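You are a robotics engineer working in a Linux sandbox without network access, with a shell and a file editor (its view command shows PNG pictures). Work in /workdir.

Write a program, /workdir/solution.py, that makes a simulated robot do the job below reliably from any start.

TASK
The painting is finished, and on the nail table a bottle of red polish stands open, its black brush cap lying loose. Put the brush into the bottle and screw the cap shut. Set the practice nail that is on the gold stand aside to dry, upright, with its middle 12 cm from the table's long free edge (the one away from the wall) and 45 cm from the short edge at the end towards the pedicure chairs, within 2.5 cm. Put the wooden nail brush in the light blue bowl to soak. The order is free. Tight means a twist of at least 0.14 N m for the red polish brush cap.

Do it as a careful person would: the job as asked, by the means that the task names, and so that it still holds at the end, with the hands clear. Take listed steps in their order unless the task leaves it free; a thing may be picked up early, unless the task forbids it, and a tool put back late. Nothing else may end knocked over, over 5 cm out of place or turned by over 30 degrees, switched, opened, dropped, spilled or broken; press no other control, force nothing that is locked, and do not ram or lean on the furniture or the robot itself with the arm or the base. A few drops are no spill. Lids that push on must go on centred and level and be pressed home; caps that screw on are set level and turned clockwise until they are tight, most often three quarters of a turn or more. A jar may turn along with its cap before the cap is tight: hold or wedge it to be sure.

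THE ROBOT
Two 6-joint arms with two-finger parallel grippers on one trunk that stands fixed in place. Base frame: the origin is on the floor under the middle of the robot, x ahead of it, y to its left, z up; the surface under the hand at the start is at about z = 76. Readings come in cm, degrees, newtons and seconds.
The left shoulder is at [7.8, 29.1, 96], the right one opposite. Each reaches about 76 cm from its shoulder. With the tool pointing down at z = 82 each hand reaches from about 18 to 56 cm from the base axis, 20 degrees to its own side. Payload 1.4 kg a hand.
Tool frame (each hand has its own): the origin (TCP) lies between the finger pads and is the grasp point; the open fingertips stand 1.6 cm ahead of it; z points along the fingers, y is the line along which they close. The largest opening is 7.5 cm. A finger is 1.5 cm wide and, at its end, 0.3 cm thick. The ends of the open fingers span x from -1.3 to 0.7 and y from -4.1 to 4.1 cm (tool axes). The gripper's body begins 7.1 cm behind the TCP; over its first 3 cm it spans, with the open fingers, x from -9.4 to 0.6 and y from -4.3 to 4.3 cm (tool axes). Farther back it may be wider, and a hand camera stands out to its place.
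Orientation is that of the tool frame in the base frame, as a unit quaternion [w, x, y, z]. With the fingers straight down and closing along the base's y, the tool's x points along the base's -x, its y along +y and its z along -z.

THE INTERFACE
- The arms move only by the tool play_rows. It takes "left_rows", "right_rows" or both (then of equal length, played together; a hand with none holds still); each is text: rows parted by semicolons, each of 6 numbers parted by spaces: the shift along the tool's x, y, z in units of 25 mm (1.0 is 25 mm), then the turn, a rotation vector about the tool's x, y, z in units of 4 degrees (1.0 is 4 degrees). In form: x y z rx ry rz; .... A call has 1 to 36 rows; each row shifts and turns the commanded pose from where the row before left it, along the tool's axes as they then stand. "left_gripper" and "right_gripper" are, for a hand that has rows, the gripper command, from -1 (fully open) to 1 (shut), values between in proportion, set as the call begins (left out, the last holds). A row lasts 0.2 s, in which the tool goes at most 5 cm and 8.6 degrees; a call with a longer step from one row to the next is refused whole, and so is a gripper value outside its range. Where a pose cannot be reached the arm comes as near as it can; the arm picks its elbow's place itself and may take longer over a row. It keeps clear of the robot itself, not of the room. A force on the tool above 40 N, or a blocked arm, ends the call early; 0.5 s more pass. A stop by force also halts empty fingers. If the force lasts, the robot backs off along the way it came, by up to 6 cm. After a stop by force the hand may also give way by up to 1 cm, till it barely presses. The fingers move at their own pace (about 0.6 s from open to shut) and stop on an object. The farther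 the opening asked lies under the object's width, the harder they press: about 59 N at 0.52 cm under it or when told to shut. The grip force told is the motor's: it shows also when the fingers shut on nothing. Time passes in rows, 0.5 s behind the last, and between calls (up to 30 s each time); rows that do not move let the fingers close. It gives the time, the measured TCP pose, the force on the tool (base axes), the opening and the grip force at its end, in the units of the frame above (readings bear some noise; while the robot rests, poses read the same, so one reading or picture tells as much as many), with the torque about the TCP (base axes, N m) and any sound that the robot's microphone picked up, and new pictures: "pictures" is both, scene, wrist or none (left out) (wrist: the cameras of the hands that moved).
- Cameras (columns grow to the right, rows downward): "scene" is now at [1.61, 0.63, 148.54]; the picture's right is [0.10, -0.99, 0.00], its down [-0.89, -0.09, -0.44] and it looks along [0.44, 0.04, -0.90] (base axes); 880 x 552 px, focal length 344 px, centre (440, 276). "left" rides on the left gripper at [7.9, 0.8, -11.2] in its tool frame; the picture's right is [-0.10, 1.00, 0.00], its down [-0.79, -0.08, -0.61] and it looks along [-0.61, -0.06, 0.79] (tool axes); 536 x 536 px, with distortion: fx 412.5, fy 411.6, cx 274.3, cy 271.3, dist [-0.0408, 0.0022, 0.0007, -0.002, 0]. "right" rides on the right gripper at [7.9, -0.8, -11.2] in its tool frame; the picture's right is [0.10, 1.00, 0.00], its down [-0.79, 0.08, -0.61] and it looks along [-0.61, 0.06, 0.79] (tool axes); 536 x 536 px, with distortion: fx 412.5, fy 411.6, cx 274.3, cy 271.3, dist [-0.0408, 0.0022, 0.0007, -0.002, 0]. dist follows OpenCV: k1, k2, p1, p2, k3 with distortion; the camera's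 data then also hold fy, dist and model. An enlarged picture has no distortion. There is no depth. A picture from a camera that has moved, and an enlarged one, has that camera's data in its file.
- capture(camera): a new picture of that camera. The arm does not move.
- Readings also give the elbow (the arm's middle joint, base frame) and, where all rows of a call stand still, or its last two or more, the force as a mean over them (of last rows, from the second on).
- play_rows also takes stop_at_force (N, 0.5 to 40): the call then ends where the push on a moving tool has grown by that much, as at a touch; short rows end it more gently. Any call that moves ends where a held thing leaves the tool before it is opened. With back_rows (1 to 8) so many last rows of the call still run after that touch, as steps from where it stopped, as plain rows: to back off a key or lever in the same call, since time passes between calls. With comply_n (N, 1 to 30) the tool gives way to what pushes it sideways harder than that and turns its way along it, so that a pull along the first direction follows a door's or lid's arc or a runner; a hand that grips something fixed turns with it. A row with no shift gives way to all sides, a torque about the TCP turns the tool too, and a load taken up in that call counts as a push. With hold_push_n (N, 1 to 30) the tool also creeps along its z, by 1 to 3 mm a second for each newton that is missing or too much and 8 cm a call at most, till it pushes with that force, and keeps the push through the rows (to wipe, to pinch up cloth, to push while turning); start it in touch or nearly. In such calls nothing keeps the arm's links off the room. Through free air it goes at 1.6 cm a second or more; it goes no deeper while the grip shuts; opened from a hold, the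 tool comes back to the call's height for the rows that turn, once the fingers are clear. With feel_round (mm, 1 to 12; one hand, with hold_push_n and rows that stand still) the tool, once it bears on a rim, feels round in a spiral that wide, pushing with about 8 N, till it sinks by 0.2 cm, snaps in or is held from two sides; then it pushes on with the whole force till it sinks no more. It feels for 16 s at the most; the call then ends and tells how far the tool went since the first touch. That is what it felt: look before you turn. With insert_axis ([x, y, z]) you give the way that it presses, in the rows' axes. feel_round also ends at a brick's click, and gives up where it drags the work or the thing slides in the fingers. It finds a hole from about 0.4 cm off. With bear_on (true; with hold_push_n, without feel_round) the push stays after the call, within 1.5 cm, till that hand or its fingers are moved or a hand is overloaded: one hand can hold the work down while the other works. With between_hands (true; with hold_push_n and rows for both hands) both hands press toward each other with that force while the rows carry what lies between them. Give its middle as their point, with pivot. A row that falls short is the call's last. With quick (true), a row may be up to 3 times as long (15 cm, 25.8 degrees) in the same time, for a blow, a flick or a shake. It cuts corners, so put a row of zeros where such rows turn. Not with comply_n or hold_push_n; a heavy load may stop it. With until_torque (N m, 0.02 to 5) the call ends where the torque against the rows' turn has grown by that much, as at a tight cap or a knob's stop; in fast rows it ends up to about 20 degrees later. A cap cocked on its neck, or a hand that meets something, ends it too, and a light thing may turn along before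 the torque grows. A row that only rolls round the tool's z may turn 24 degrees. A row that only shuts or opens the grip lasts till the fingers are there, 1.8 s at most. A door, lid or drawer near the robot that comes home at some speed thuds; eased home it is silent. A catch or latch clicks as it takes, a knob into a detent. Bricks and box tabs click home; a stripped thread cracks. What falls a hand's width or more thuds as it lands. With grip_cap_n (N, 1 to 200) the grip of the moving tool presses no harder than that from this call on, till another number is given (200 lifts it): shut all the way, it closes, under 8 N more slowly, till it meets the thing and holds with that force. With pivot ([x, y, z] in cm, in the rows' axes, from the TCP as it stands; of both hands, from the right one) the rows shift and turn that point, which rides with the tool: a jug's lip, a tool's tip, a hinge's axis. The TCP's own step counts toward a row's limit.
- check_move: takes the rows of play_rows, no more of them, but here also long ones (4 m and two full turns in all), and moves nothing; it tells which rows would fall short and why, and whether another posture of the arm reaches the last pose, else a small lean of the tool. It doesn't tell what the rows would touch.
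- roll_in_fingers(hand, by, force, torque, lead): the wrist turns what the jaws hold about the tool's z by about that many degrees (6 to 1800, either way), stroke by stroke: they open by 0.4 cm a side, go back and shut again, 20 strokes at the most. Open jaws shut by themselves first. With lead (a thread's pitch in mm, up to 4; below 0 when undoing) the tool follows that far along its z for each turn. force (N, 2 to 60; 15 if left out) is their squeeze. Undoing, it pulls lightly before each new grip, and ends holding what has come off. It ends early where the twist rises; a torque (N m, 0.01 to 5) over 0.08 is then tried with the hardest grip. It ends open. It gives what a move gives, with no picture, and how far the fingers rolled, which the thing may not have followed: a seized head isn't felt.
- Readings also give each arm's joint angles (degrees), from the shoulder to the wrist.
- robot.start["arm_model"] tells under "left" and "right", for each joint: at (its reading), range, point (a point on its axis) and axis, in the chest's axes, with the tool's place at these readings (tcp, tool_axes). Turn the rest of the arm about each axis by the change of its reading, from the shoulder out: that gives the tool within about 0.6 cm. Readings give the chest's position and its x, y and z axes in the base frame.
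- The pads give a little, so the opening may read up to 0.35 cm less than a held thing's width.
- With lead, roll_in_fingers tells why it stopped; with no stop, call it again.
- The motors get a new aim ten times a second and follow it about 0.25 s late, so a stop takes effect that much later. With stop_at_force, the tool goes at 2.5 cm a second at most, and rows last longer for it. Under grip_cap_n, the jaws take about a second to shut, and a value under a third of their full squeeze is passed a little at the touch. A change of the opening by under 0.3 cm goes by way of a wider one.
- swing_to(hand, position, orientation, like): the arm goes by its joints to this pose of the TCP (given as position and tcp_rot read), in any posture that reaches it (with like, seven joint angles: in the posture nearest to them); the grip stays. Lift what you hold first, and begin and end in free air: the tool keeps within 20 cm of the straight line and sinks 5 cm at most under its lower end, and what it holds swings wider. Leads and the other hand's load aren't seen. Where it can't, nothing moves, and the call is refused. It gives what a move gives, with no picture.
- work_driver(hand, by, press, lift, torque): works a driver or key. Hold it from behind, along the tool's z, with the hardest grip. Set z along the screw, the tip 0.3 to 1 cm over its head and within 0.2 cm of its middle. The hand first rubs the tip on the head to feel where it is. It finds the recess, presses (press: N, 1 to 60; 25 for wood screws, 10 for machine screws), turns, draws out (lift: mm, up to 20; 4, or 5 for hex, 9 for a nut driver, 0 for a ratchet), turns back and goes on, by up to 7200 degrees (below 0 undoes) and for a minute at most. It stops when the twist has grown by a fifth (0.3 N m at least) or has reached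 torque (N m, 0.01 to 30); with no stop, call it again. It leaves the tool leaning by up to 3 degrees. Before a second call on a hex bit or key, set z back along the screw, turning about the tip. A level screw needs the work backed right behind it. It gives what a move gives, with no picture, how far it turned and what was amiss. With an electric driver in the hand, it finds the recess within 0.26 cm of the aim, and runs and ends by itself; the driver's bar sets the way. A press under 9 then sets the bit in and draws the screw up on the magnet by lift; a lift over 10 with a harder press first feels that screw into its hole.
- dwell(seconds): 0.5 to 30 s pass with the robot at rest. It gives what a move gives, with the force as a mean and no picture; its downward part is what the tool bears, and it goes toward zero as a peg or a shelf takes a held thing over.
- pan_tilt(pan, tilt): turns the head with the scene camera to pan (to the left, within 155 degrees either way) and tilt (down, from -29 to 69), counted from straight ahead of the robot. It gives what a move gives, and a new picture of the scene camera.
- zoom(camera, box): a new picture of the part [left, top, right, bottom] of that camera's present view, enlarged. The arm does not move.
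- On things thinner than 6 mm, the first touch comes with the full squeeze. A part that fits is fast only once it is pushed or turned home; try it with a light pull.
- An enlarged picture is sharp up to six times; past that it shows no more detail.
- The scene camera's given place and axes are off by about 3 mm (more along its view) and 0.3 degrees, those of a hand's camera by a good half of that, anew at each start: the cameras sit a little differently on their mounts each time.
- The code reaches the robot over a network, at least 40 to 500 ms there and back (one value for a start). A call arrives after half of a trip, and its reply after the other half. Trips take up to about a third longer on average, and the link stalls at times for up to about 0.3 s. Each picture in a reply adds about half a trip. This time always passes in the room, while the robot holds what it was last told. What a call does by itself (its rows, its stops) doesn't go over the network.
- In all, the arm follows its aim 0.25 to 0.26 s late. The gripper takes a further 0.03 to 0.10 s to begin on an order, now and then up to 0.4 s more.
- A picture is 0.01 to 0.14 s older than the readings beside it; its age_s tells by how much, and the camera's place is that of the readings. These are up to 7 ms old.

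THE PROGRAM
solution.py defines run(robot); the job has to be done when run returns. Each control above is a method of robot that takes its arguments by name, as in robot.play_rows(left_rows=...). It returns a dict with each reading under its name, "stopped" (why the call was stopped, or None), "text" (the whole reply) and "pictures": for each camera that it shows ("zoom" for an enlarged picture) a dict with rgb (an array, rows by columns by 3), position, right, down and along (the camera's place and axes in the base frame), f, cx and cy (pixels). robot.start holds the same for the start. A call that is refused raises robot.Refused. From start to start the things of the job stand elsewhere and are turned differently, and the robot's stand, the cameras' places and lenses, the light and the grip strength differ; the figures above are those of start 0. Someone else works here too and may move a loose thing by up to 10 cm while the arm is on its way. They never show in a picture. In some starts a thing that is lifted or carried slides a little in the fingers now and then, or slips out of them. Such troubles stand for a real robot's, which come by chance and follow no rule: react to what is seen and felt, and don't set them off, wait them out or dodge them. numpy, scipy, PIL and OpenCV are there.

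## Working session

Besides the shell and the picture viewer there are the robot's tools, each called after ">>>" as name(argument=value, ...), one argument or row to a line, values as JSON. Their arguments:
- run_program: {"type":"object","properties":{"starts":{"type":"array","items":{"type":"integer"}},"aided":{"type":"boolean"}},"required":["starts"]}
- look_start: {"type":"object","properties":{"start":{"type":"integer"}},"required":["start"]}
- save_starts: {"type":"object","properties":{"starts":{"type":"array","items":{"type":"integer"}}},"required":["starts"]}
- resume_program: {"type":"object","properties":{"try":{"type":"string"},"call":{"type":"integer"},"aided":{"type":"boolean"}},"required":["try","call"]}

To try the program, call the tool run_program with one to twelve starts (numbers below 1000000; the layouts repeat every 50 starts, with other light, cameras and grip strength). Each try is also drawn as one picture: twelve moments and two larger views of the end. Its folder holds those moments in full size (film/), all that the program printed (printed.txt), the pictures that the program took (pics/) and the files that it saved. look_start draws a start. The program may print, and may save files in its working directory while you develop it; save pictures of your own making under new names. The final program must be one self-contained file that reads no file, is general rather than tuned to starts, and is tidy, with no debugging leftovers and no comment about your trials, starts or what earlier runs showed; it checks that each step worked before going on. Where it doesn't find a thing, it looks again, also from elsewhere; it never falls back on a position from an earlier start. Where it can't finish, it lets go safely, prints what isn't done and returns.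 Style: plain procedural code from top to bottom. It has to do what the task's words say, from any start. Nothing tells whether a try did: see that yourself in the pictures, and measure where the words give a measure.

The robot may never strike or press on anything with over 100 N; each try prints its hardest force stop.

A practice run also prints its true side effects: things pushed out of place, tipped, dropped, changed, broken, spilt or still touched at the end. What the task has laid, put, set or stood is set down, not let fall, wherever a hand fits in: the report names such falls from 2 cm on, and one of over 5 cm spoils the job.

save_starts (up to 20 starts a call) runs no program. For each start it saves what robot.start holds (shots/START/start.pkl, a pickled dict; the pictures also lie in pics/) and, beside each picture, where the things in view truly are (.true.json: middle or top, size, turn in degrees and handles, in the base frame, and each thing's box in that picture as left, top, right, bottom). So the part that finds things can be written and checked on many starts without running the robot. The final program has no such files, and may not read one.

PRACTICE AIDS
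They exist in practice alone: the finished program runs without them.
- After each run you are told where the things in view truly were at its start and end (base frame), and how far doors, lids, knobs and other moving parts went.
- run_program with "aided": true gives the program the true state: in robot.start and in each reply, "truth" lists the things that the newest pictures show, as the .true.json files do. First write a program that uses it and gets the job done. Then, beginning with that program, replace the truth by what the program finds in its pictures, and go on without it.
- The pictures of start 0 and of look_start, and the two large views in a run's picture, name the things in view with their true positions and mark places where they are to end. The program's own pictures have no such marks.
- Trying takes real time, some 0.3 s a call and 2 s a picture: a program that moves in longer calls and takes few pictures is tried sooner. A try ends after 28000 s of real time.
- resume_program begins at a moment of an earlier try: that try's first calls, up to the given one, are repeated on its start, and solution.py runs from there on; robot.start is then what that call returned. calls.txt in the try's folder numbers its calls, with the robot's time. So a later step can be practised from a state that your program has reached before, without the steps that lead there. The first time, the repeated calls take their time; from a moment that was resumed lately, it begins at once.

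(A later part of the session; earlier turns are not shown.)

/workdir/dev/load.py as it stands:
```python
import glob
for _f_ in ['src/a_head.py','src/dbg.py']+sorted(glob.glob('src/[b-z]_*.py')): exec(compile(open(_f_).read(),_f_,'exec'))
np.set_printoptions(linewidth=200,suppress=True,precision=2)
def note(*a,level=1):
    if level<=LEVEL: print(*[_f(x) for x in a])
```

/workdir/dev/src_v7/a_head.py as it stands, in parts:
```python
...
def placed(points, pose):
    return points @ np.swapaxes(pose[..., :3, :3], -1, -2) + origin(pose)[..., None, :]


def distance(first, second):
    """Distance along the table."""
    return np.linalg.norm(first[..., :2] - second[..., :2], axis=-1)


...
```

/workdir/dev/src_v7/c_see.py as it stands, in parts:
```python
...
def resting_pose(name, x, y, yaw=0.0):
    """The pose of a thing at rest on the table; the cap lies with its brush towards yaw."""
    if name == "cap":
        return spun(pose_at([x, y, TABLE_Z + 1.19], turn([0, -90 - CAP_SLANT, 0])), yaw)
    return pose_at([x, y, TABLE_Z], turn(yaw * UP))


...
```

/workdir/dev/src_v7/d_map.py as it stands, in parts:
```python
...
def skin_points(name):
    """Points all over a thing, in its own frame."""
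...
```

```bash
cd /workdir && cat src/e_plan.py && diff src/e_plan.py dev/src_v7/e_plan.py; wc -l src/*.py
```

```text
# ---------------------------------------------------------------- choosing grasps and ways

TURNS = np.arange(0.0, 360, 15)
# How each thing is taken: the point that the fingers aim at, their opening, the bounds of its width,
# the squeeze in newtons, and in how many of the turns it is the same to them.
HOLDS = {
    "cap": dict(point=[0, 0, 1.1], opening=3.8, widths=(1.6, 2.5), squeeze=50, alike=1),
    "stand": dict(point=[0, 0, 1.0], opening=5.2, widths=(3.1, 4.1), squeeze=20, alike=len(TURNS)),
    "brush": dict(point=[0, 0, 2.3], opening=7.0, widths=(2.8, 5.2), squeeze=25, alike=2),
    "bowl": dict(point=[0, 6.5, 5.4], opening=3.8, widths=(0.15, 2.2), squeeze=10, alike=len(TURNS)),
    **dict.fromkeys(BOTTLES, dict(point=[0, 0, 2.0], opening=4.9, widths=(2.9, 3.8), squeeze=45, alike=len(TURNS))),
}
# Yaws, rolls and distances from the middle, where the fingers have a choice of them.
SKEWS = {"cap": ([0, 180, -22, 22, 158, 202], [0, -12, 12], [0]),
         "brush": ([0, -15, 15, -30, 30], [0, -12, 12, -24, 24], [0, 2.5, 4.2]),
         "bowl": ([0, 180], [0], [0])}
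EASE = 3.7  # what is in the way is slid aside by no more than this
LEAVING = 5.4  # the fingers open no wider than this to let go
TOUCH = 0.2  # how far the tool is sent beyond what it is to touch
CAP_LEAN = -33  # with this lean the cap can be brought upright without the camera meeting the table


def grasps_of(name):
    """Poses of the tool in a thing's own frame, and the yaw, lean, roll and distance from the middle of each."""
    hold, rest = HOLDS[name], resting_pose(name, 0, 0)
    leans = [CAP_LEAN] * (name == "cap") + [-15, 0, 15, 28, 38, 45, 51]
    yaws, rolls, offsets = SKEWS.get(name, [[0]] * 3)
    kinds = np.array(list(itertools.product(yaws, leans, rolls, offsets)), float)
    poses = pose_at(placed(hold["point"] - kinds[:, 3:] * [1, 0, 0], rest), tool_axes(*kinds.T[:3]))
    points = hand_points("left", hold["opening"])
    sunk = np.maximum(TABLE_Z - placed(points, poses)[..., 2].min(1), 0)
    poses = shifted(poses, (sunk / poses[:, 2, 2])[:, None] * poses[:, :3, 2])
    if name == "brush":  # a skewed hand has to come down with a finger on either side of it
        x, y, z = np.moveaxis(placed(points, poses), -1, 0)
        beside = (abs(x) < 5) & (z < TABLE_Z + 3.4)
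        across = np.sign(points[:, 1])
        left, right = [np.where(beside & (across == side), side * y, 4).min(1) for side in (1, -1)]
        fits = left + right > 4.7
        poses, kinds = shifted(poses, np.outer(right - left, [0, 0.5, 0]))[fits], kinds[fits]
    return np.linalg.inv(rest) @ poses, kinds


def pose_costs(world, hand, poses, width, space):
    """How awkward each pose of the tool is: by the joints' play, the room round it and any setback there."""
    flat = poses.reshape(-1, 4, 4)
    costs = np.full(len(flat), np.inf)
    hopeful = np.flatnonzero(inverse(hand, flat)[1] > -8)
    points = hand_points(hand, width)
    for first in range(0, len(hopeful), 1000):
        some = hopeful[first:first + 1000]
        spare = joints_for(world, hand, flat[some])[1]
        clear = clearance(space, hand_cloud(hand, flat[some], points))
        costs[some] = np.where((spare > 3) & (clear > 0.4), 25 / spare.clip(3, 30) + 3 / clear.clip(0.4, 4), np.inf)
    for mishap in world[hand]["mishaps"]:
        alike = abs(flat - mishap)[:, :3, :3].max((1, 2)) < 0.15
        costs += 3 * (alike & (distance(origin(flat), origin(mishap)) < 2.5))
    return costs.reshape(poses.shape[:-2])


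def drying_place(world):
    return world["table"]["corner"] + world["table"]["axes"] @ [12, 45]


def free_spots(world, space, start, end, room=7.5, most=20):
    """Bare places on the table with room round them, those with the least detour first."""
    ground = grid_points(MAP_CORNER, MAP_SHAPE, 1 / CELL)
    clear = np.min([space[0], CELL * ndimage.distance_transform_edt(world["bare"]) + 1,
                    table_margin(world, ground) - 1.5, distance(ground, drying_place(world))], 0)
    step = int(room / 0.75)
    spots = ground[::step, ::step][clear[::step, ::step] > room]
    detours = distance(spots, start) + distance(spots, end)
    order = np.argsort(detours)[:most]
    return spots[order], detours[order]


def grip_costs(world, name, place, space):
    """How awkward a thing at this place is to grip: by hand, turn of the thing that changes nothing, and grasp."""
    hold = HOLDS[name]
    sources = spun(resting_pose(name, *place), TURNS[::len(TURNS) // hold["alike"]])
    poses = sources[:, None] @ grasps_of(name)[0]
    return sources, np.array([pose_costs(world, hand, poses, hold["opening"], space) for hand in SIDE])


def plan_room(world, name):
    """If a bottle or the bowl hems a thing in: that neighbour, and hand, source, grasp and step to ease it aside."""
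    things, place = world["things"], world["things"][name]
    neighbours = [other for other in sorted(things.keys() & (BOTTLES | {"bowl"}) - world["eased"] - {name})
                  if distance(things[other], place) < 14]
    best, plan = min(grip_costs(world, name, place, free_space(world, name))[1].min(), 60) - 6, None
    if best < 4 or grip_costs(world, name, place, free_space(world, name, *neighbours))[1].min() > best:
        return None
    for other in neighbours:
        start = things[other]
        sources, take = grip_costs(world, other, start, free_space(world, other))
        space = free_space(world, other, "brush" if other == "bowl" and brush_soaks(world) else None)
        for step in EASE * heading(TURNS[::2]):
            skins = placed(skin_points(other), shifted(sources[0], np.outer([0, 0.5, 1], step)))
            before, midway, after = clearance(space, skins)
            if after < 1 or midway < min(before, 1) or table_margin(world, start + step) < 5:
                continue
            way = np.max([take, *[grip_costs(world, other, start + part * step, space)[1] for part in (0.5, 1)]], 0)
            eased = {**world, "things": {**things, other: start + step}}
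            closeness = distance(start, place) / distance(start + step, place)  # counts if this alone frees no grasp
            cost = way.min() + min(grip_costs(eased, name, place, free_space(eased, name))[1].min(), 60 * closeness)
            if cost < best:
                side, source, grasp = np.unravel_index(way.argmin(), way.shape)
                best, plan = cost, (other, list(SIDE)[side], sources[source], grasps_of(other)[0][grasp], step)
                note(" room", other, step, way.min(), cost)  # DEBUG
    return plan


def plan_carry(world, name, targets, into=None):
    """The hand, its pose at the grasp, where the thing is to go, and whether that is one of the targets.

    Otherwise it is a stop from which the other hand or another grasp gets it there more easily."""
    grasps, kinds = grasps_of(name)
    hold, space = HOLDS[name], free_space(world, name)
    width = min(hold["opening"], LEAVING)

    def costs(poses, chosen, room=space):
        """By hand, pose of the thing and grasp."""
        table = np.full((2, *poses.shape[:-2], len(grasps)), np.inf)
        for row, hand, some in zip(table, SIDE, np.broadcast_to(chosen, (2, len(grasps)))):
            row[..., some] = pose_costs(world, hand, poses[..., None, :, :] @ grasps[some], width, room)
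        return table

    dislike = (wrap(2 * kinds[:, 0]) / 30) ** 2 + ((kinds[:, 1:] / [50, 10, 2]) ** 2).sum(1)
    turns = TURNS.reshape(hold["alike"], -1).T
    sources, take = grip_costs(world, name, world["things"][name], space)
    take = take + dislike
    taken = np.isfinite(take.min(1)) & (take.min(1).argsort(1).argsort(1) < 12)
    last = (kinds == [180, CAP_LEAN, 0, 0]).all(1) if name == "cap" else (taken | (dislike < 1)) & (kinds[:, 3] == 0)
    put = costs(targets, last, free_space(world, name, into))
    if np.isinf(put.min()):
        raise RuntimeError("neither hand can bring the %s to its place" % name)
    direct = take.min(1) + put.min(1)
    spots, detours = free_spots(world, space, origin(sources[0]), origin(targets[0]))
    if direct.min() > 9 and len(spots):
        stops = np.array([spun(resting_pose(name, *spot[:2]), alike) for spot in spots for alike in turns])
        rest = costs(stops, taken | last)
        onward = (rest.min(2) + dislike + put.min(1)[:, None]).min((0, 2)).clip(0, 50)
        total = take.min(1)[:, None] + rest.min(2) + (onward + 0.03 * detours.repeat(len(turns)))[:, None]
        note("plan", name, direct.min(), total.min(), take.min((1, 2)), put.min((1, 2)))  # DEBUG
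        if total.min() < direct.min():
            side, stop, grasp = np.unravel_index(total.argmin(), total.shape)
            source, target = sources[take[side, :, grasp].argmin()], stops[stop, rest[side, stop, :, grasp].argmin()]
            note(" relay", list(SIDE)[side], kinds[grasp], origin(target), onward[stop])  # DEBUG
            return list(SIDE)[side], source, grasps[grasp], target, False
    if np.isinf(direct.min()):
        raise RuntimeError("neither hand can get at the " + name)
    side, grasp = np.unravel_index(direct.argmin(), direct.shape)
    source, target = sources[take[side, :, grasp].argmin()], targets[put[side, :, grasp].argmin()]
    note(" direct", name, list(SIDE)[side], kinds[grasp], direct.min())  # DEBUG
    return list(SIDE)[side], source, grasps[grasp], target, True


def lifted_way(hand, way, points, space, tops, floor):
    """The way raised until the points clear everything and keep above floor, and what it costs.

    Tops tells how high the things reach with each further quarter of a cm as a margin."""
    cloud = hand_cloud(hand, way, points)
    under, cells = cloud[..., 2].min(1), cell_of(cloud)
    lift = np.maximum(TABLE_Z + floor - under, 0)
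    gone = np.r_[0, np.cumsum(distance(cloud[1:], cloud[:-1]).max(1))]
    first, last = clearance(space, (cloud + lift[:, None, None] * UP)[[0, -1]])
    margin = np.minimum(first + 0.12 * gone, last + 0.12 * (gone[-1] - gone)) - 0.3
    top = tops[np.clip(4 * margin, 0, len(tops) - 1).astype(int)[:, None], cells[..., 0], cells[..., 1]]
    height = ndimage.maximum_filter1d(under + np.maximum(lift, (top - cloud[..., 2]).max(1)), 3)
    height = np.minimum(np.maximum.accumulate(height), np.maximum.accumulate(height[::-1])[::-1])
    return raised(way, height - under), height.max() + height.mean() + 0.08 * gone[-1]


def travel(world, hand, goal, floor):
    """Rise, and cross to above the goal, with the hand and its load at least floor over the table.

    A load stays over the table, and is taken round what stands between rather than high over it."""
    start, load = true_pose(world, hand), world[hand]["load"]
    joints = np.linspace(read_joints(world, hand), joints_for(world, hand, goal)[0], 33)
    direct = nudged(forward(hand, joints)[0], pose_error(world, hand, joints))
    direct[:, 2, 3] = np.linspace(start[2, 3], goal[2, 3], 33)
    points, swerves = hand_points(hand, opening(world, hand)), np.zeros((1, 3))
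    if load:
        points = np.vstack([points, placed(skin_points(load["name"]), load["pose"])])
        if distance(origin(start), origin(goal)) > 6:
            swerves = np.vstack([swerves, 6 * heading(TURNS[::4]), 13 * heading(TURNS[1::3])])
    space = free_space(world)
    overhead = np.minimum.accumulate(space[::-1])  # room under an overhang, as round the bowl, is no use here
    tops = TABLE_Z + CELL * np.array([(overhead < margin / 4).sum(0) for margin in range(8)])
    early = np.interp(np.arange(33), [0, 8, 24], [0, 1, 0])[:, None]
    ways = []
    for first, second in itertools.product(swerves, swerves):
        bent = shifted(direct, early * first + early[::-1] * second)
        way, cost = lifted_way(hand, bent, points, space, tops, floor)
        if load:
            cost += 5 * (max(4 - inverse(hand, way)[1].min(), 0) + max(5 - table_margin(world, origin(way)).min(), 0))
        ways.append((cost, way))
    way = min(ways, key=lambda found: found[0])[1]
    note("  travel", hand, floor, placed(points, way)[..., 2].min(1).max() - TABLE_Z, level=1 if len(ways) > 1 else 2)  # DEBUG
    joints = joints_for(world, hand, way)[0]
    lengths = np.linalg.norm(np.diff(origin(way), axis=0), axis=1)
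    rows = np.maximum(lengths / (2 if load else 3.5), abs(np.diff(joints, axis=0)).max(1) / 7)
    clock = np.r_[0, np.cumsum(rows + 1e-6)]
    ticks = np.linspace(0, clock[-1], int(clock[-1]) + 2)
    rise = joints_for(world, hand, line(start, way[0], 1.5 if load else 2.5))[0]
    drive(world, hand, np.vstack([rise, np.transpose([np.interp(ticks, clock, angles) for angles in joints.T])]))
    if world[hand]["stopped"]:
        restate_aim(world, hand)


187,188c187
<     overhead = np.minimum.accumulate(space[::-1])  # room under an overhang, as round the bowl, is no use here
<     tops = TABLE_Z + CELL * np.array([(overhead < margin / 4).sum(0) for margin in range(8)])
---
>     tops = TABLE_Z + CELL * np.array([(space < margin / 4).sum(0) for margin in range(8)])
  237 src/a_head.py
  245 src/b_hand.py
  289 src/c_see.py
  110 src/d_map.py
   37 src/dbg.py
  209 src/e_plan.py
  207 src/f_survey.py
  460 src/g_work.py
   53 src/z_run.py
 1847 total
```

```bash
cd /workdir && cat src/g_work.py | head -420
```

```text
# ---------------------------------------------------------------- taking and setting down

LOW = 2.0  # a load is carried at this height where nothing is in its way
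EMPTY = 0.6  # fingers that shut farther than this hold nothing


def pick_up(world, hand, name, source, grasp):
    hold, pose = HOLDS[name], source @ grasp
    travel(world, hand, pose, HIGH)
    set_fingers(world, hand, hold["opening"])
    watch(world, hand)
    move(world, hand, raised(pose, 4.5))
    shift = find_again(world, watch(world, hand), name)
    pose, source = shifted(pose, shift), shifted(source, shift)
    settle(world, hand, raised(pose, 4), 0.4)
    settle(world, hand, raised(pose, 1.2), 0.25)
    beyond = 0.55 if name == "stand" else TOUCH  # its foot is so flat that the fingertips have to meet the table
    if np.linalg.norm(move(world, hand, raised(pose, -beyond), 0.5, touching=True)) > beyond + 0.7:
        raise RuntimeError("the fingers do not get down round the " + name)
    del world["things"][name]
    width = set_fingers(world, hand, 0, hold["squeeze"])
    note(" grip", name, width, origin(true_pose(world, hand)) - origin(pose), world["reply"][hand + "_contact_force"])  # DEBUG
    if not hold["widths"][0] < width < hold["widths"][1]:
        set_fingers(world, hand, hold["opening"])
        raise RuntimeError("the fingers have not got hold of the " + name)
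    world[hand]["load"] = {"name": name, "pose": np.linalg.inv(grasp), "source": source, "sliding": False, "tries": 0}


def check_load(world, hand):
    name = world[hand]["load"]["name"]
    if opening(world, hand) < EMPTY:
        raise RuntimeError("the %s has slipped out of the fingers" % name)


def tool_for(world, hand, target):
    """The pose of the tool that gives its load the target pose."""
    return target @ np.linalg.inv(world[hand]["load"]["pose"])


def release(world, hand):
    name = world[hand]["load"]["name"]
    set_fingers(world, hand, min(HOLDS[name]["opening"], LEAVING))
    world[hand]["load"] = None
    move(world, hand, raised(true_pose(world, hand), 5), 1.0)


def set_down(world, hand, target, floor=LOW, beyond=TOUCH):
    pose = tool_for(world, hand, target)
    travel(world, hand, pose, floor)
    check_load(world, hand)
    watch(world, hand)
    settle(world, hand, raised(pose, 1.5), 0.3)
    for height in np.linspace(0.9, -beyond, 3):
        if move(world, hand, raised(pose, height), 0.4, touching=True)[2] > 0.8:
            break  # a load that has slid down in the fingers arrives early
    note(" down", origin(true_pose(world, hand)) - origin(raised(pose, -beyond)), height)  # DEBUG
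    release(world, hand)


def ease_aside(world, name, hand, source, grasp, step):
    """Slide a thing a little way along the table; only the open bottle may be moved more than once."""
    pick_up(world, hand, name, source, grasp)
    world[hand]["load"]["sliding"] = True
    world["eased"] |= {name} - {"bottle"}
    goal = shifted(true_pose(world, hand), step - TOUCH * UP)
    miss = move(world, hand, goal, 0.3, touching=True)
    move(world, hand, shifted(goal, -miss * [1, 1, 0]), 0.3, touching=True)
    note(" eased", name, miss, origin(true_pose(world, hand)) - origin(goal), truth_of(world, hand, name if name in NM else "bottle"))  # DEBUG
    release(world, hand)


def carry(world, name, targets, into=None):
    """Take a thing a stage on its way; gives hand and target if it is now held for the last one."""
    room = plan_room(world, name)
    if room:
        ease_aside(world, *room)
        return None, None
    hand, source, grasp, target, final = plan_carry(world, name, targets, into)
    pick_up(world, hand, name, source, grasp)
    if final:
        return hand, target
    set_down(world, hand, target)
    return None, None


def put_away(world, hand):
    """Set a hand's load down on a place that is seen to be free, or back where it came from."""
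    load = world[hand]["load"]
    name, before, clutter = load["name"], world["things"], world["clutter"]
    travel(world, hand, true_pose(world, hand), LOW)
    world["things"] = {}
    view = look_over(world)
    world["things"].pop(name, None)
    draw_map(world, [view])
    here = origin(true_pose(world, hand))
    spots = free_spots(world, free_space(world), here, here, 6, 40)[0]
    world["things"], world["clutter"] = {**before, **world["things"]}, clutter
    space = free_space(world)
    stops = np.concatenate([[load["source"]], *[spun(resting_pose(name, *spot[:2]), TURNS) for spot in spots]])
    costs = pose_costs(world, hand, tool_for(world, hand, stops), LEAVING, space)
    costs[0] = 0 if clearance(space, placed(skin_points(name), stops[0])) > 0.3 and costs[0] < 20 else 50
    set_down(world, hand, stops[(costs + 0.1 * distance(origin(stops), here)).argmin()])


def let_go(world):
    """After a setback, free both hands of what they still hold.

    What has slipped from a low hand is on the table already, even if the fingers have caught it again."""
    if world["holder"]:
        part_hands(world)
    for hand in SIDE:
        load = world[hand]["load"]
        if load:
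            slipped = "left the tool" in (world["reply"]["stopped"] or "")
            take_reply(world, hand, world["robot"].dwell(seconds=1))
            height = origin(true_pose(world, hand) @ load["pose"])[2] - origin(load["source"])[2]
            opened = opening(world, hand) > HOLDS[load["name"]]["widths"][1]
            load["tries"] += 1
            if opening(world, hand) < EMPTY and not load["sliding"]:
                world[hand]["load"] = None
            elif opened or load["sliding"] or (slipped and height < LOW + 1.5) or load["tries"] > 3:
                release(world, hand)
            else:
                put_away(world, hand)


# ---------------------------------------------------------------- putting the cap on

CAP_RIM = NECK_TOP - CAP_SEAT  # this far over its seat the cap meets the neck's rim
TIP_RIM = CAP_RIM + STEM_LENGTH  # and this far over it the brush's tip does
PUSH = 0.9  # how far the tool is sent beyond the seat to try it


def seating(world, hand, foot, axes):
    """The pose of the tool at which its cap, with these axes, sits on the bottle."""
    return tool_for(world, hand, pose_at(foot + CAP_SEAT * UP, axes))


def measure_cap(world, hand):
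    """Find how the cap lies in the fingers. How it has swung shows in where its near rim cuts off the stem."""
    tool, load = read_pose(world, hand), world[hand]["load"]
    cap = tool @ load["pose"]
    wide = world["robot"].capture(camera=hand)["pictures"][hand]
    picture = tinted(world, hand, enlarge(world, hand, wide, origin(cap), 1.8))
    rim = 1.05 * heading(bearing((picture["position"] - origin(cap)) @ cap[:3, :3]))
    parts = [("black", CAP_BODY), ("reddish", rim + rings((0.11, 0), (0.11, -0.2))),
             ("deep red", rings((0.12, -0.6), (0.12, -1.7))), ("deep red", rings((0.12, -1.8), (0.17, -STEM_LENGTH)))]

    def pose_of(numbers):
        return tool @ nudged(np.eye(4), numbers) @ load["pose"]

    numbers, _ = fit_outline([picture], parts, pose_of, np.zeros(6), [0.5, 0.3, 0.5, 8, 10, 8],
                             (1.0, 0.6, 0.3, 0.2, 0.12, 0.08, 0.06))
    keep("cap%d" % world["reply"]["time_s"], (displaced(picture, tool, present_error(world, hand)), true_pose(world, hand), load["pose"], truth_of(world, hand, "cap")))  # DEBUG
    load["pose"] = nudged(np.eye(4), numbers) @ load["pose"]
    note(" in hand", numbers, _[0], "tilt", np.degrees(np.arccos((true_pose(world, hand) @ load["pose"])[2, 2])), "low", placed(hand_points(hand, 2.2), seating(world, hand, np.zeros(3), np.eye(3)))[:, 2].min(), truth_of(world, hand, "cap"))  # DEBUG
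    if placed(hand_points(hand, 2.2), seating(world, hand, np.zeros(3), np.eye(3)))[:, 2].min() < 0.5:
        raise RuntimeError("the cap has swung so far in the fingers that the hand would meet the table")


def sight_bottle(world, hand, foot):
    """The middle of the bottle's foot, corrected by a hand's side view of it, and whether it was seen there."""
    close = enlarge(world, hand, hand_look(world, hand), foot + 1.5 * UP, 2.8)
    picture = tinted(world, hand, displaced(close, read_pose(world, hand), present_error(world, hand)))
    found, shares = fit_outline([picture], [("reddish", POLISH_BODY)], lambda point: pose_at(point, np.eye(3)), foot,
                                [0.3, 0.3, 0.3], (0.8, 0.5, 0.3, 0.2, 0.12, 0.08))
    note(" sight", found - foot, shares[0], origin(true_pose(world, hand)) - found)  # DEBUG
    keep("sight%d" % world["reply"]["time_s"], (picture, true_pose(world, hand), world[hand]["load"], foot, truth_of(world, hand, "cap", "bottle")))  # DEBUG
    seen = shares[0, 0] > 0.25 and np.linalg.norm(found - foot) < 1.2
    return foot + seen * (found - foot) * [1, 1, 0.6], seen  # the glass blurs the polish's top and bottom


def dab(world, hand, pose, rim, depth, slack, most):
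    """Dab the cap down here and there round its seat until it sinks by depth past the height of rim.

    Gives the place where it did, or None. The camera tells sideways places better than near and far."""
    offsets = grid_points([-0.75, -0.75], (61, 61), 40).reshape(-1, 3) * [1, 1, 0]
    sideways = offsets @ pose[:3, 1]
    chance = np.exp(-(offsets ** 2).sum(1) / (2 * (0.12 + slack) ** 2) - sideways ** 2 / (2 * 0.15 ** 2))
    bias, felt = np.zeros(3), rim

    def go(offset, height):
        move(world, hand, shifted(pose, offset - bias + height * UP), 0.2, touching=True)
        return origin(true_pose(world, hand)) - origin(pose)

    for count in range(most):
        offset = offsets[ndimage.gaussian_filter(chance.reshape(61, 61), 25 * slack).argmax()]
        go(offset, felt + 0.8)
        above = go(offset, felt + 0.3)
        bias[2] += np.clip(above[2] - felt - 0.3, -0.15, 0.15)
        below = go(offset, felt - 0.35)
        if below[2] < felt - 0.1 or count == 0:
            below = go(offset, felt - 0.8)
        if 0.28 < felt - below[2] < depth:
            below = go(offset, felt - depth - 0.6)
        note("  dab", count, offset[:2], above, below, miss_of(world, hand, pose), level=1 if below[2] < felt - 0.28 or count == 0 else 2)  # DEBUG
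        if below[2] < felt - depth:
            return below * [1, 1, 0]
        if below[2] > rim + 0.6:
            break
        met = (above + below) / 2
        felt, bias = (felt + below[2]) / 2, bias + 0.5 * (met - offset) * [1, 1, 0]
        chance *= 1 - 0.8 * np.exp(-(distance(offsets, met) / slack) ** 4)
    return None


def line_up(world, hand, foot, axes):
    """Bring the cap before the bottle, sight both, and lift the brush over the neck; gives the bottle's foot."""
    pose = seating(world, hand, foot, axes)
    outlooks = shifted(pose, (TIP_RIM - 1) * UP - np.outer([5, 3.5, 2.5], heading(bearing(pose[:3, 2]))))
    free = np.isfinite(pose_costs(world, hand, outlooks, 2.2, free_space(world)))
    outlook = outlooks[free.argmax()] if free.any() else raised(pose, TIP_RIM + 1)
    travel(world, hand, outlook, LOW)
    check_load(world, hand)
    watch(world, hand)
    move(world, hand, outlook)
    foot = sight_bottle(world, hand, foot)[0]
    travel(world, hand, raised(seating(world, hand, foot, axes), TIP_RIM + 1.2), NECK_TOP + 1.2)
    measure_cap(world, hand)
    check_places(world, scene_look(world))
    return foot


def lower_cap(world, hand, foot, axes):
    """Feel the brush into the neck, then the cap onto it; tells whether it sits there and bears a push."""
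    offset = dab(world, hand, seating(world, hand, foot, axes), TIP_RIM, 0.7, 0.2, 12)
    if offset is None:
        return False
    for most in (5, 10, 30):
        miss = move(world, hand, shifted(seating(world, hand, foot, axes), offset / 2 + 1.4 * UP), 0.25, touching=True)
        note(" entered", miss)  # DEBUG
        foot, seen = sight_bottle(world, hand, foot)
        seat = seating(world, hand, foot, axes)
        if not seen or miss[2] > 0.85 or distance(origin(seat), origin(true_pose(world, hand))) > 0.8:
            return False
        sunk = dab(world, hand, seat, CAP_RIM, 0.28, 0.1, most)
        if sunk is not None:
            miss = move(world, hand, shifted(seat, sunk - PUSH * UP), 0.2, touching=True)
            note(" pushed", miss, miss_of(world, hand, seat))  # DEBUG
            move(world, hand, raised(true_pose(world, hand), -TOUCH), 0.2, touching=True)
            return miss[2] > PUSH / 2
    return False


def bottle_hangs_on(world, hand):
    """Whether the hand's camera sees the bottle's polish right under the lifted cap."""
    picture = tinted(world, hand, hand_look(world, hand))
    body = placed(POLISH_BODY - CAP_SEAT * UP, true_pose(world, hand) @ world[hand]["load"]["pose"])
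    note(" hangs on", (paint(picture, "reddish")[silhouette(picture, [body])] > 0).mean())  # DEBUG
    return (paint(picture, "reddish")[silhouette(picture, [body])] > 0).mean() > 0.3


def put_cap_on(world, hand, seat):
    """Set the held cap on the bottle. If in doubt, lift it: one that has caught the thread takes the bottle along."""
    travel(world, hand, true_pose(world, hand), LOW)
    check_load(world, hand)
    measure_cap(world, hand)
    axes = seat[:3, :3]
    foot = line_up(world, hand, origin(seat) - CAP_SEAT * UP, axes)
    height = true_pose(world, hand)[2, 3]
    if not lower_cap(world, hand, foot, axes):
        pose = true_pose(world, hand)
        move(world, hand, raised(pose, height - pose[2, 3]), 0.5, touching=True)
        if not bottle_hangs_on(world, hand):
            raise RuntimeError("the cap does not go down on the bottle")
        move(world, hand, raised(seating(world, hand, foot, axes), -TOUCH), 0.4, touching=True)
    world.update(seated=True, turned=0, tight=False)
    release(world, hand)


# ---------------------------------------------------------------- screwing it shut

YAWS = np.arange(0.0, 360, 10)
THREAD, EARLY = 360, 240  # degrees from seated to shut: the usual, and too few
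FIRM = 0.55  # N m: well over the twist that counts as tight, as the joints' friction blurs the reading


def tip_grip(foot, yaws, lean, height, back=0.0):
    """The pose with the fingertips round the bottle's axis at this height, or drawn back from there."""
    axes = tool_axes(yaws, lean)
    return pose_at(foot + height * UP - (0.8 + back) * axes[..., 2], axes)


def holding(foot, yaws):
    return tip_grip(foot, yaws, -41, 2.3)


def turning(foot, yaws, back=0.0):
    """With the same yaw, the turning hand comes from the side opposite the holding one."""
    return tip_grip(foot, yaws, 65, 6.6, back)


def plan_screwing(world):
    """The best place for the bottle, the hand that holds it, that hand's yaw, and a stroke's first and last."""
    space = free_space(world, "capped bottle")
    here = np.r_[world["things"]["capped bottle"][:2], TABLE_Z]
    feet = np.vstack([here, free_spots(world, space, here, here, 4.5, 150)[0]])[:, None]
    trouble = 5.0 * (distance(feet, here) > 0) + 0.05 * distance(feet, here)
    plans = []
    for holder, turner in OTHER.items():
        hold = pose_costs(world, holder, holding(feet, YAWS), HOLDS["capped bottle"]["opening"], space)
        twist = np.maximum(*[pose_costs(world, turner, turning(feet, YAWS, back), 3.6, space) for back in (0, 5)])
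        for first, last in ((3, -3), (3, -1), (2, -2), (1, -3)):
            steps = np.arange(first, last - 1, -1)
            costs = trouble + hold + np.max([np.roll(twist, -step, 1) for step in steps], 0) + 12 / (first - last)
            spot, yaw = np.unravel_index(costs.argmin(), costs.shape)
            plans.append((costs.min(), feet[spot, 0], holder, *(YAWS[yaw] + [0, 10 * first, 10 * last])))
    cost, *plan = min(plans, key=lambda found: found[0])
    note("screwing", cost, *plan)  # DEBUG
    if np.isinf(cost):
        raise RuntimeError("there is no place where both hands get at the bottle")
    return plan


def twist_between(world, holder):
    """The twist that the hands bear against each other."""
    return (world["reply"][OTHER[holder] + "_ft_torque"][2] - world["reply"][holder + "_ft_torque"][2]) / 2


def leave_cap(world, hand):
    """Take the strain off the joints, then open the fingers."""
    if opening(world, hand) < 3:
        play(world, hand, [read_joints(world, hand) + world[hand]["sag"]] * 2)
        set_fingers(world, hand, 3.6)


def stroke(world, foot, first, last):
    """Grip the cap anew and turn it from one yaw to the other; tells whether the twist rose on the way."""
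    holder, turner = world["holder"], OTHER[world["holder"]]
    leave_cap(world, turner)
    settle(world, turner, turning(foot, first), 0.2)
    if not 1.4 < set_fingers(world, turner, 0) < 2.5:
        raise RuntimeError("the fingers have not got hold of the cap")
    slack = max(twist_between(world, holder), 0)
    step = np.sign(last - first) * (10 if world["turned"] + first - last < THREAD - 30 else 2.5)
    state(world, turner, "grip %.2f" % slack, turning(foot, first)); world["tw"] = [slack]; world.setdefault("rel0", world["rel"][0])  # DEBUG
    for yaw in np.arange(first, last, step):
        poses = turning(foot - TOUCH * UP, yaw + step * np.arange(1, 4) / 3)
        drive(world, turner, joints_for(world, turner, poses)[0], touching=True)
        world["turned"] -= step
        world["tw"].append(twist_between(world, holder)); world["tw"][-1] > FIRM and state(world, turner, "tw %.2f" % world["tw"][-1], turning(foot, yaw))  # DEBUG
        if twist_between(world, holder) - slack > FIRM:
            note(" firm", world["turned"], np.array(world["tw"]), world["rel0"], world["rel"][0])  # DEBUG
            return True
    note(" stroke", world["turned"], np.array(world["tw"]), level=2)  # DEBUG
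    return False


def held_foot(world):
    holder = world["holder"]
    return np.r_[origin(true_pose(world, holder) @ world[holder]["load"]["pose"])[:2], TABLE_Z]


def part_hands(world):
    """Take the turning hand off the cap, then the holding one off the bottle."""
    holder, turner = world["holder"], OTHER[world["holder"]]
    if distance(origin(true_pose(world, turner)), held_foot(world)) < 3.5:
        leave_cap(world, turner)
        pose = true_pose(world, turner)
        move(world, turner, shifted(pose, -5 * pose[:3, 2]), 1.0)
    set_fingers(world, holder, HOLDS["capped bottle"]["opening"])
    world["holder"] = None
    release(world, holder)


def screw_cap(world, foot, holder, yaw, first, last):
    """Hold the bottle on the table with one hand, and turn the cap with the other until it is tight."""
    turner = OTHER[holder]
    pick_up(world, holder, "capped bottle", pose_at(foot, np.eye(3)), holding(np.zeros(3), yaw))
    world["holder"] = holder
    ready = turning(held_foot(world), first, 5)
    travel(world, turner, ready, HIGH)
    set_fingers(world, turner, 3.6)
    watch(world, turner)
    settle(world, turner, ready, 0.4)
    mismatch = sight_bottle(world, turner, held_foot(world))[0] - held_foot(world)
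    for least in (EARLY, 0):
        while not stroke(world, held_foot(world) + mismatch, first, last):
            if world["turned"] > 3 * THREAD:
                world["turned"] = 0
                raise RuntimeError("the cap does not get tight")
        if world["turned"] >= least:
            break
        while world["turned"] > -30:  # it binds early, as a cocked cap does: back it off and start the thread anew
            stroke(world, held_foot(world) + mismatch, last, first)
        world["turned"] = 0
    print("The cap is tight after %d degrees, at %.2f N m." % (world["turned"], twist_between(world, holder)))
    world["tight"] = True
    part_hands(world)


def polish_shut(world):
    return world["tight"] and "capped bottle" in world["things"] and world["home"] is None


def shift_bottle(world, place):
    hand, target = carry(world, "capped bottle", spun(resting_pose("bottle", *place[:2]), TURNS))
    if hand:
        set_down(world, hand, target)
    return hand is not None


def shut_polish(world):
    """Do the next stage: cap on, bottle to where both hands get at it, cap tight, bottle back."""
    place = world["things"].get("capped bottle")
    if place is None:
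        need(world, "bottle", "cap")
        seats = spun(raised(resting_pose("bottle", *world["things"]["bottle"]), CAP_SEAT), TURNS)
        hand, seat = carry(world, "cap", seats, "bottle")
        if hand:
            put_cap_on(world, hand, seat)
    elif world["tight"]:
        if shift_bottle(world, world["home"]):
            world["home"] = None
    else:
        foot, *grips = plan_screwing(world)
        if distance(foot, place) == 0:
            screw_cap(world, foot, *grips)
        else:
            if world["home"] is None:
```

```bash
cd /workdir && tail -42 src/g_work.py; cat src/z_run.py; cat dev/t_rim.py; cat src/d_map.py
```

```text
        else:
            if world["home"] is None:
                world["home"] = place
            shift_bottle(world, foot)


# ---------------------------------------------------------------- the nail brush and the practice nail

def need(world, *names):
    for name in names:
        if name not in world["things"]:
            raise RuntimeError("the %s is not found" % name)


def brush_soaks(world):
    things = world["things"]
    return {"brush", "bowl"} <= things.keys() and distance(things["brush"], things["bowl"]) < 5


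def soak_brush(world):
    need(world, "brush", "bowl")
    hand, target = carry(world, "brush", spun(raised(resting_pose("bowl", *world["things"]["bowl"]), 1.7), TURNS))
    if hand:
        set_down(world, hand, target, 7.5, 0.4)


def nail_dries(world):
    return "stand" in world["things"] and distance(world["things"]["stand"], drying_place(world)) < 1


def dry_nail(world):
    need(world, "stand")
    place, bottle = drying_place(world), world["things"].get("capped bottle")
    if bottle is not None and distance(bottle, place) < 4.5:
        for spot in free_spots(world, free_space(world), bottle, bottle, 6, 1)[0]:
            shift_bottle(world, spot)
        return
    hand, target = carry(world, "stand", spun(resting_pose("stand", *place), TURNS))
    if hand:
        set_down(world, hand, target)


# ---------------------------------------------------------------- the whole job

MOST_STAGES, MOST_SETBACKS = 45, 9  # in all, and in one job
JOBS = {
    "screwing the red polish shut": (polish_shut, shut_polish),
    "putting the nail brush in the bowl": (brush_soaks, soak_brush),
    "setting the practice nail aside": (nail_dries, dry_nail),
}


def new_world(robot):
    world = {"robot": robot, "reply": robot.start, "spots": np.zeros((0, 5)), "tints": {}, "table": None,
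             "things": {}, "last seen": {}, "clutter": np.zeros(MAP_SHAPE), "eased": set(), "doubted": [],
             "holder": None, "seated": False, "turned": 0, "tight": False, "home": None}
    for hand in SIDE:
        joints = motor_angles(world, hand)
        count = error_basis(hand, joints).shape[1]
        world[hand] = {"aim": joints, "swing": joints[0], "drag": np.zeros(6), "sag": np.zeros(6),
                       "stick": JOINT_STICK, "faults": np.zeros(count), "doubt": np.eye(count), "load": None,
                       "stopped": False, "mishaps": []}
    return world


def run(robot):
    world = new_world(robot)
    setbacks = dict.fromkeys([*JOBS, "looking round"], 0)
    undone = list(JOBS)
    for stage in itertools.count():
        job = "looking round"
        if setbacks[job] > MOST_SETBACKS:
            break
        try:
            let_go(world)
            if world["table"] is None:
                find_table(world)
            survey(world)
            for hand in SIDE:
                if not world[hand]["faults"].any():
                    look_from_hand(world, hand)
            save_world(world)  # DEBUG
            undone = [name for name, (done, _) in JOBS.items() if not done(world)]
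            job = min(undone, key=lambda name: setbacks[name] // 2, default=None)
            if job is None or setbacks[job] > MOST_SETBACKS or stage >= MOST_STAGES:
                break
            JOBS[job][1](world)
        except (RuntimeError, ValueError, robot.Refused) as setback:
            note("SETBACK", world["reply"]["time_s"], setback)  # DEBUG
            print("Setback in %s: %s." % (job, setback))
            setbacks[job] += 1
            for hand in SIDE:
                world[hand]["mishaps"].append(true_pose(world, hand))
    note("END", truth_of(world, "scene", "bottle", "cap"))  # DEBUG
    print("Not done: %s." % "; ".join(undone) if undone else "All three jobs are done.")
exec(open('dev/t_side.py').read().split("UPR=")[0])
LEVEL=0
w=pickle.load(open(sorted(glob.glob('runs/067_start2044/world*.pkl'))[0],'rb')); w['tints']={}
d='runs/073_start3044/pics/'
tinted(w,'scene',pic(d+'055_scene.png'))
tiles=[tinted(w,'scene',pic(d+'%03d_zoom.png'%n)) for n in range(56,61)]
for n in ('bowl','cap'): w['things'][n]=find_thing(w,tiles,n)[0]; print(n,w['things'][n])
seats = spun(raised(resting_pose("bottle", *w["things"]["bottle"]), CAP_SEAT), TURNS)
hand,source,grasp,target,final=plan_carry(w,'cap',seats,'bottle'); print(hand,origin(target),final)
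del w['things']['cap']
q=joints_for(w,hand,source@grasp)[0]; p=forward(hand,q)[0]
w['reply']={**w['reply'],hand+'_joint angles':np.insert(q,2,0),hand+'_position':origin(p),hand+'_tcp_rot':np.roll(Rotation.from_matrix(p[:3,:3]).as_quat(),1),hand+'_grip_width':2}
w[hand].update(swing=q[0],stopped=False,load={'name':'cap','pose':np.linalg.inv(grasp)})
got=[]
drive=lambda w,h,path,touching=False: got.append(path)
travel(w,hand,target@grasp,LOW)
J=got[0]; P=nudged(forward(hand,J)[0],pose_error(w,hand,J))
pts=np.concatenate([placed(skin_points('cap'),P@np.linalg.inv(grasp)),placed(hand_points(hand,2),P)],1)
r=distance(pts,w['things']['bowl'])
print('lowest point over the rim, row by row:',np.where((r>6.2)&(r<7.1),pts[...,2]-TABLE_Z,99).min(1).round(1))
# ---------------------------------------------------------------- what is in the way

CELL, MAP_CORNER, MAP_SHAPE, MAP_LEVELS = 0.5, np.array([-40.0, -115.0]), (270, 460), 36
PLATE, PLATE_HEIGHT = np.array([[-8, -41], [-8, 41], [16, 41], [16, -41]]), 13.5  # the arms stand on it
# A finger's cross-sections in the tool frame: z, its least x, and its thickness.
FINGER = np.array([(-7.1, -9.6, 2.8), (-5.7, -9.6, 2.6), (-4, -5.2, 2.3),
                   (-2, -3.5, 1.5), (0, -2, 0.75), (1.6, -0.7, 0.3)])


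def cell_of(points):
    return np.clip(np.round((points[..., :2] - MAP_CORNER) / CELL), 0, np.array(MAP_SHAPE) - 1).astype(np.int32)


def solids_of(name, place):
    return [placed(points, resting_pose(name, *place)) for points in SOLIDS[name]]


def clutter_heights(world, views):
    """How high anything but the known things may stand on each cell, judged by what it hides of the table."""
    ground = grid_points(MAP_CORNER, MAP_SHAPE, 1 / CELL)
    known = [points for name, place in world["things"].items() for points in solids_of(name, place)]
    known.append(np.c_[PLATE, np.full(4, TABLE_Z + PLATE_HEIGHT)])
    masks = []
    for view in views:
        hidden = (paint(view, "table") < 0) & (paint(view, "towel") < 0) & ~silhouette(view, known, 0.7)
        masks.append(ndimage.binary_opening(ndimage.binary_closing(hidden), iterations=2).astype(np.float32))
    heights, blocked = np.zeros(MAP_SHAPE), table_margin(world, ground) > 1.5
    for level in range(28):
        for view, mask in zip(views, masks):
            blocked &= sample(mask, project(view, ground + level * CELL * UP)) > 0.5
        heights += CELL * blocked
    labels, count = ndimage.label(heights > 0)
    index = np.arange(count + 1)
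    areas = ndimage.sum(heights > 0, labels, index) * CELL ** 2
    eye = views[0]["position"]
    steepness = (eye[2] - TABLE_Z) / np.maximum(np.linalg.norm(ground[..., :2] - eye[:2], axis=2), 1)
    tallest = np.clip(ndimage.maximum(heights, labels, index)[labels] - 2.5 * steepness, 2.8, 11)
    return np.clip(heights + 1, 2.8, tallest) * (areas[labels] > 3)


def footprint(points):
    mask = np.zeros(MAP_SHAPE, np.uint8)
    return cv2.fillConvexPoly(mask, cv2.convexHull(np.ascontiguousarray(cell_of(points)[:, ::-1])), 1) > 0


def free_space(world, *leave_out):
    """For each level and cell, how far it is to the nearest thing but those named."""
    things = {name: place for name, place in world["things"].items() if name not in leave_out}
    heights = np.maximum(world["clutter"], (PLATE_HEIGHT + 1.5) * footprint(PLATE))
    for name in things.keys() - {"bowl"}:
        for points in solids_of(name, things[name]):
            heights = np.maximum(heights, (points[:, 2].max() - TABLE_Z) * footprint(points))
    levels = CELL * np.arange(MAP_LEVELS)[:, None, None]
    free = heights <= levels
    if "bowl" in things:
        radii = distance(grid_points(MAP_CORNER, MAP_SHAPE, 1 / CELL), things["bowl"])
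        free &= (radii > np.interp(levels, [0, 2, 5.5, 6], [4.5, 6.4, 7.0, 0])) | ((radii < 5.6) & (levels > 1))
    aside = np.array([cv2.distanceTransform(level.astype(np.uint8), cv2.DIST_L2, 5) for level in free])
    aside = CELL * aside.clip(0, 40)
    space = aside.copy()
    for above in range(1, 8):
        space[above:] = np.minimum(space[above:], np.hypot(aside[:-above], above * CELL))
    return space - CELL / 2


def clearance(space, points):
    """The least distance of each set of points from the things on the table."""
    cells = cell_of(points)
    levels = np.clip(np.round((points[..., 2] - TABLE_Z) / CELL), 0, MAP_LEVELS - 1).astype(int)
    return space[levels, cells[..., 0], cells[..., 1]].min(-1)


def box_points(x, y, z, step=1.5):
    spans = [np.linspace(a, b, int(np.ceil(abs(b - a) / step)) + 1) for a, b in (x, y, z)]
    points = np.stack(np.meshgrid(*spans), -1).reshape(-1, 3)
    return points[((points == points.min(0)) | (points == points.max(0))).any(1)]


def skin_points(name):
    """Points all over a thing, in its own frame."""
    skins = []
    for points in SOLIDS[name]:
        widest = points[np.hypot(*points[:, :2].T).argmax(), 2]
        outline = points[points[:, 2] == widest][::2] * [1, 1, 0]
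        outline = np.vstack([outline * [share, 1, 1] for share in ((1, 0.6, 0.2) if name == "brush" else (1,))])
        skins += [outline + height * UP for height in np.linspace(points[:, 2].min(), points[:, 2].max(), 3)]
    return np.vstack(skins)


def hand_points(hand, width):
    """Points on the fingers, the gripper's body, its camera and the wrist, in the tool frame."""
    camera = 0.85 * SIDE[hand]
    parts = [box_points((-9.6, 0.6), (-4.5, 4.5), (-10.1, -7.1), 2.3),
             box_points((7.3, 10.1), (camera - 1.4, camera + 1.4), (-13.7, -10.9)),
             box_points((1, 6), (camera, camera), (-12.4, -12.4)),
             rings((3.3, -13), (5, -16), (5, -20))[::3] - [CRANK, 0, 0]]
    for z in (-8.8, -7.1, -5.7, -4, -2.6, -1.3, 0, 0.8, 1.6):
        least, thick = np.interp(z, FINGER[:, 0], FINGER[:, 1]), np.interp(z, FINGER[:, 0], FINGER[:, 2])
        parts += [box_points((least, 0.7), (side * width / 2, side * (width / 2 + thick)), (z, z)) for side in (1, -1)]
    return np.vstack(parts)


def hand_cloud(hand, poses, points):
    """Where points of the tool frame lie at these poses, along with the motor that juts out from the wrist."""
    _, pivots, hinges = forward(hand, inverse(hand, poses)[0])
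    across, outward = hinges[:, 3], SIDE[hand] * hinges[:, 4]
    motor = pose_at(pivots[:, 4], np.stack([across, np.cross(outward, across), outward], -1))
    return np.concatenate([placed(points, poses), placed(rings((3.8, 4), (3.8, 7), (3.8, 9.8))[::3], motor)], 1)
```

```bash
cd /workdir && cat > dev/t_over.py <<'EOF'
exec(open('dev/t_side.py').read().split("UPR=")[0])
LEVEL=0
seen=set()
for f in sorted(glob.glob('runs/0[4-6]*_start*/world*.pkl')):
    try: w=pickle.load(open(f,'rb'))
    except Exception as e: continue
    t=w['things']
    if 'bowl' not in t: continue
    for n in ('cap','brush','stand','capped bottle'):
        if n in t:
            P=placed(skin_points(n),resting_pose(n,*t[n]))
            r=distance(P,t['bowl']).min()
            if r<7.5 and distance(t[n],t['bowl'])>5:
                key=(f.split('/')[1],n,round(r*2))
                if key in seen: continue
                seen.add(key)
                print(f,n,round(r,2),w.get('eased'))
EOF
sed -n 1,12p dev/t_side.py; time python3 dev/t_over.py
```

```text
exec(open('dev/load.py').read())
import json, sys
from PIL import Image
from multiprocessing import Pool
def pic(f):
    j=json.load(open(f[:-4]+'.json')); j={k:(np.array(v) if isinstance(v,list) else v) for k,v in j.items()}
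    j['rgb']=np.array(Image.open(f).convert('RGB')); return j
UPR=PARTS['brush'][0]
def variants(p,g):
    out=[]
    for roll in (0,90,-90):
        pts=(UPR[1]-1.7*UP)@turn([roll,0,0]).T+(1.7+0.1*bool(roll))*UP
runs/044_start94/world098.pkl cap 6.87 set()
runs/045_start144/world067.pkl cap 6.71 set()
runs/045_start194/world097.pkl cap 6.77 set()
runs/045_start244/world082.pkl cap 6.92 set()
runs/045_start294/world068.pkl cap 6.95 set()
runs/045_start44/world109.pkl cap 6.73 set()
runs/046_start1000/world067.pkl cap 7.47 set()
runs/046_start1006/world078.pkl cap 6.8 set()
runs/046_start1009/world066.pkl cap 7.13 set()
runs/046_start1044/world068.pkl cap 7.05 set()
runs/047_start1006/world078.pkl cap 6.81 set()
runs/048_start1014/world066.pkl cap 6.96 set()
runs/049_start1027/world066.pkl cap 6.92 set()
runs/049_start1029/world067.pkl cap 7.15 set()
runs/050_start1020/world1013.pkl stand 6.73 set()
runs/050_start1020/world329.pkl stand 6.76 set()
runs/051_start1020/world1182.pkl stand 6.89 set()
runs/052_start1094/world081.pkl cap 7.01 set()
runs/053_start1045/world074.pkl cap 5.98 set()
runs/053_start1056/world070.pkl cap 6.76 set()
runs/055_start2006/world069.pkl cap 6.89 set()
runs/055_start2009/world070.pkl cap 7.11 set()
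runs/056_start2014/world071.pkl cap 6.94 set()
runs/056_start2014/world1023.pkl brush 6.51 set()
runs/056_start2022/world082.pkl cap 6.03 set()
runs/057_start2014/world072.pkl cap 6.95 set()
runs/059_start2014/world072.pkl cap 6.93 set()
runs/060_start2027/world078.pkl cap 7.24 set()
runs/060_start2029/world063.pkl cap 7.13 set()
runs/066_start2014/world071.pkl cap 6.92 set()
runs/067_start2044/world089.pkl cap 6.9 set()
runs/067_start2045/world069.pkl cap 5.78 set()
runs/069_start3014/world063.pkl cap 6.95 set()
real	0m8.530s
user	0m1.149s
sys	0m0.749s
```

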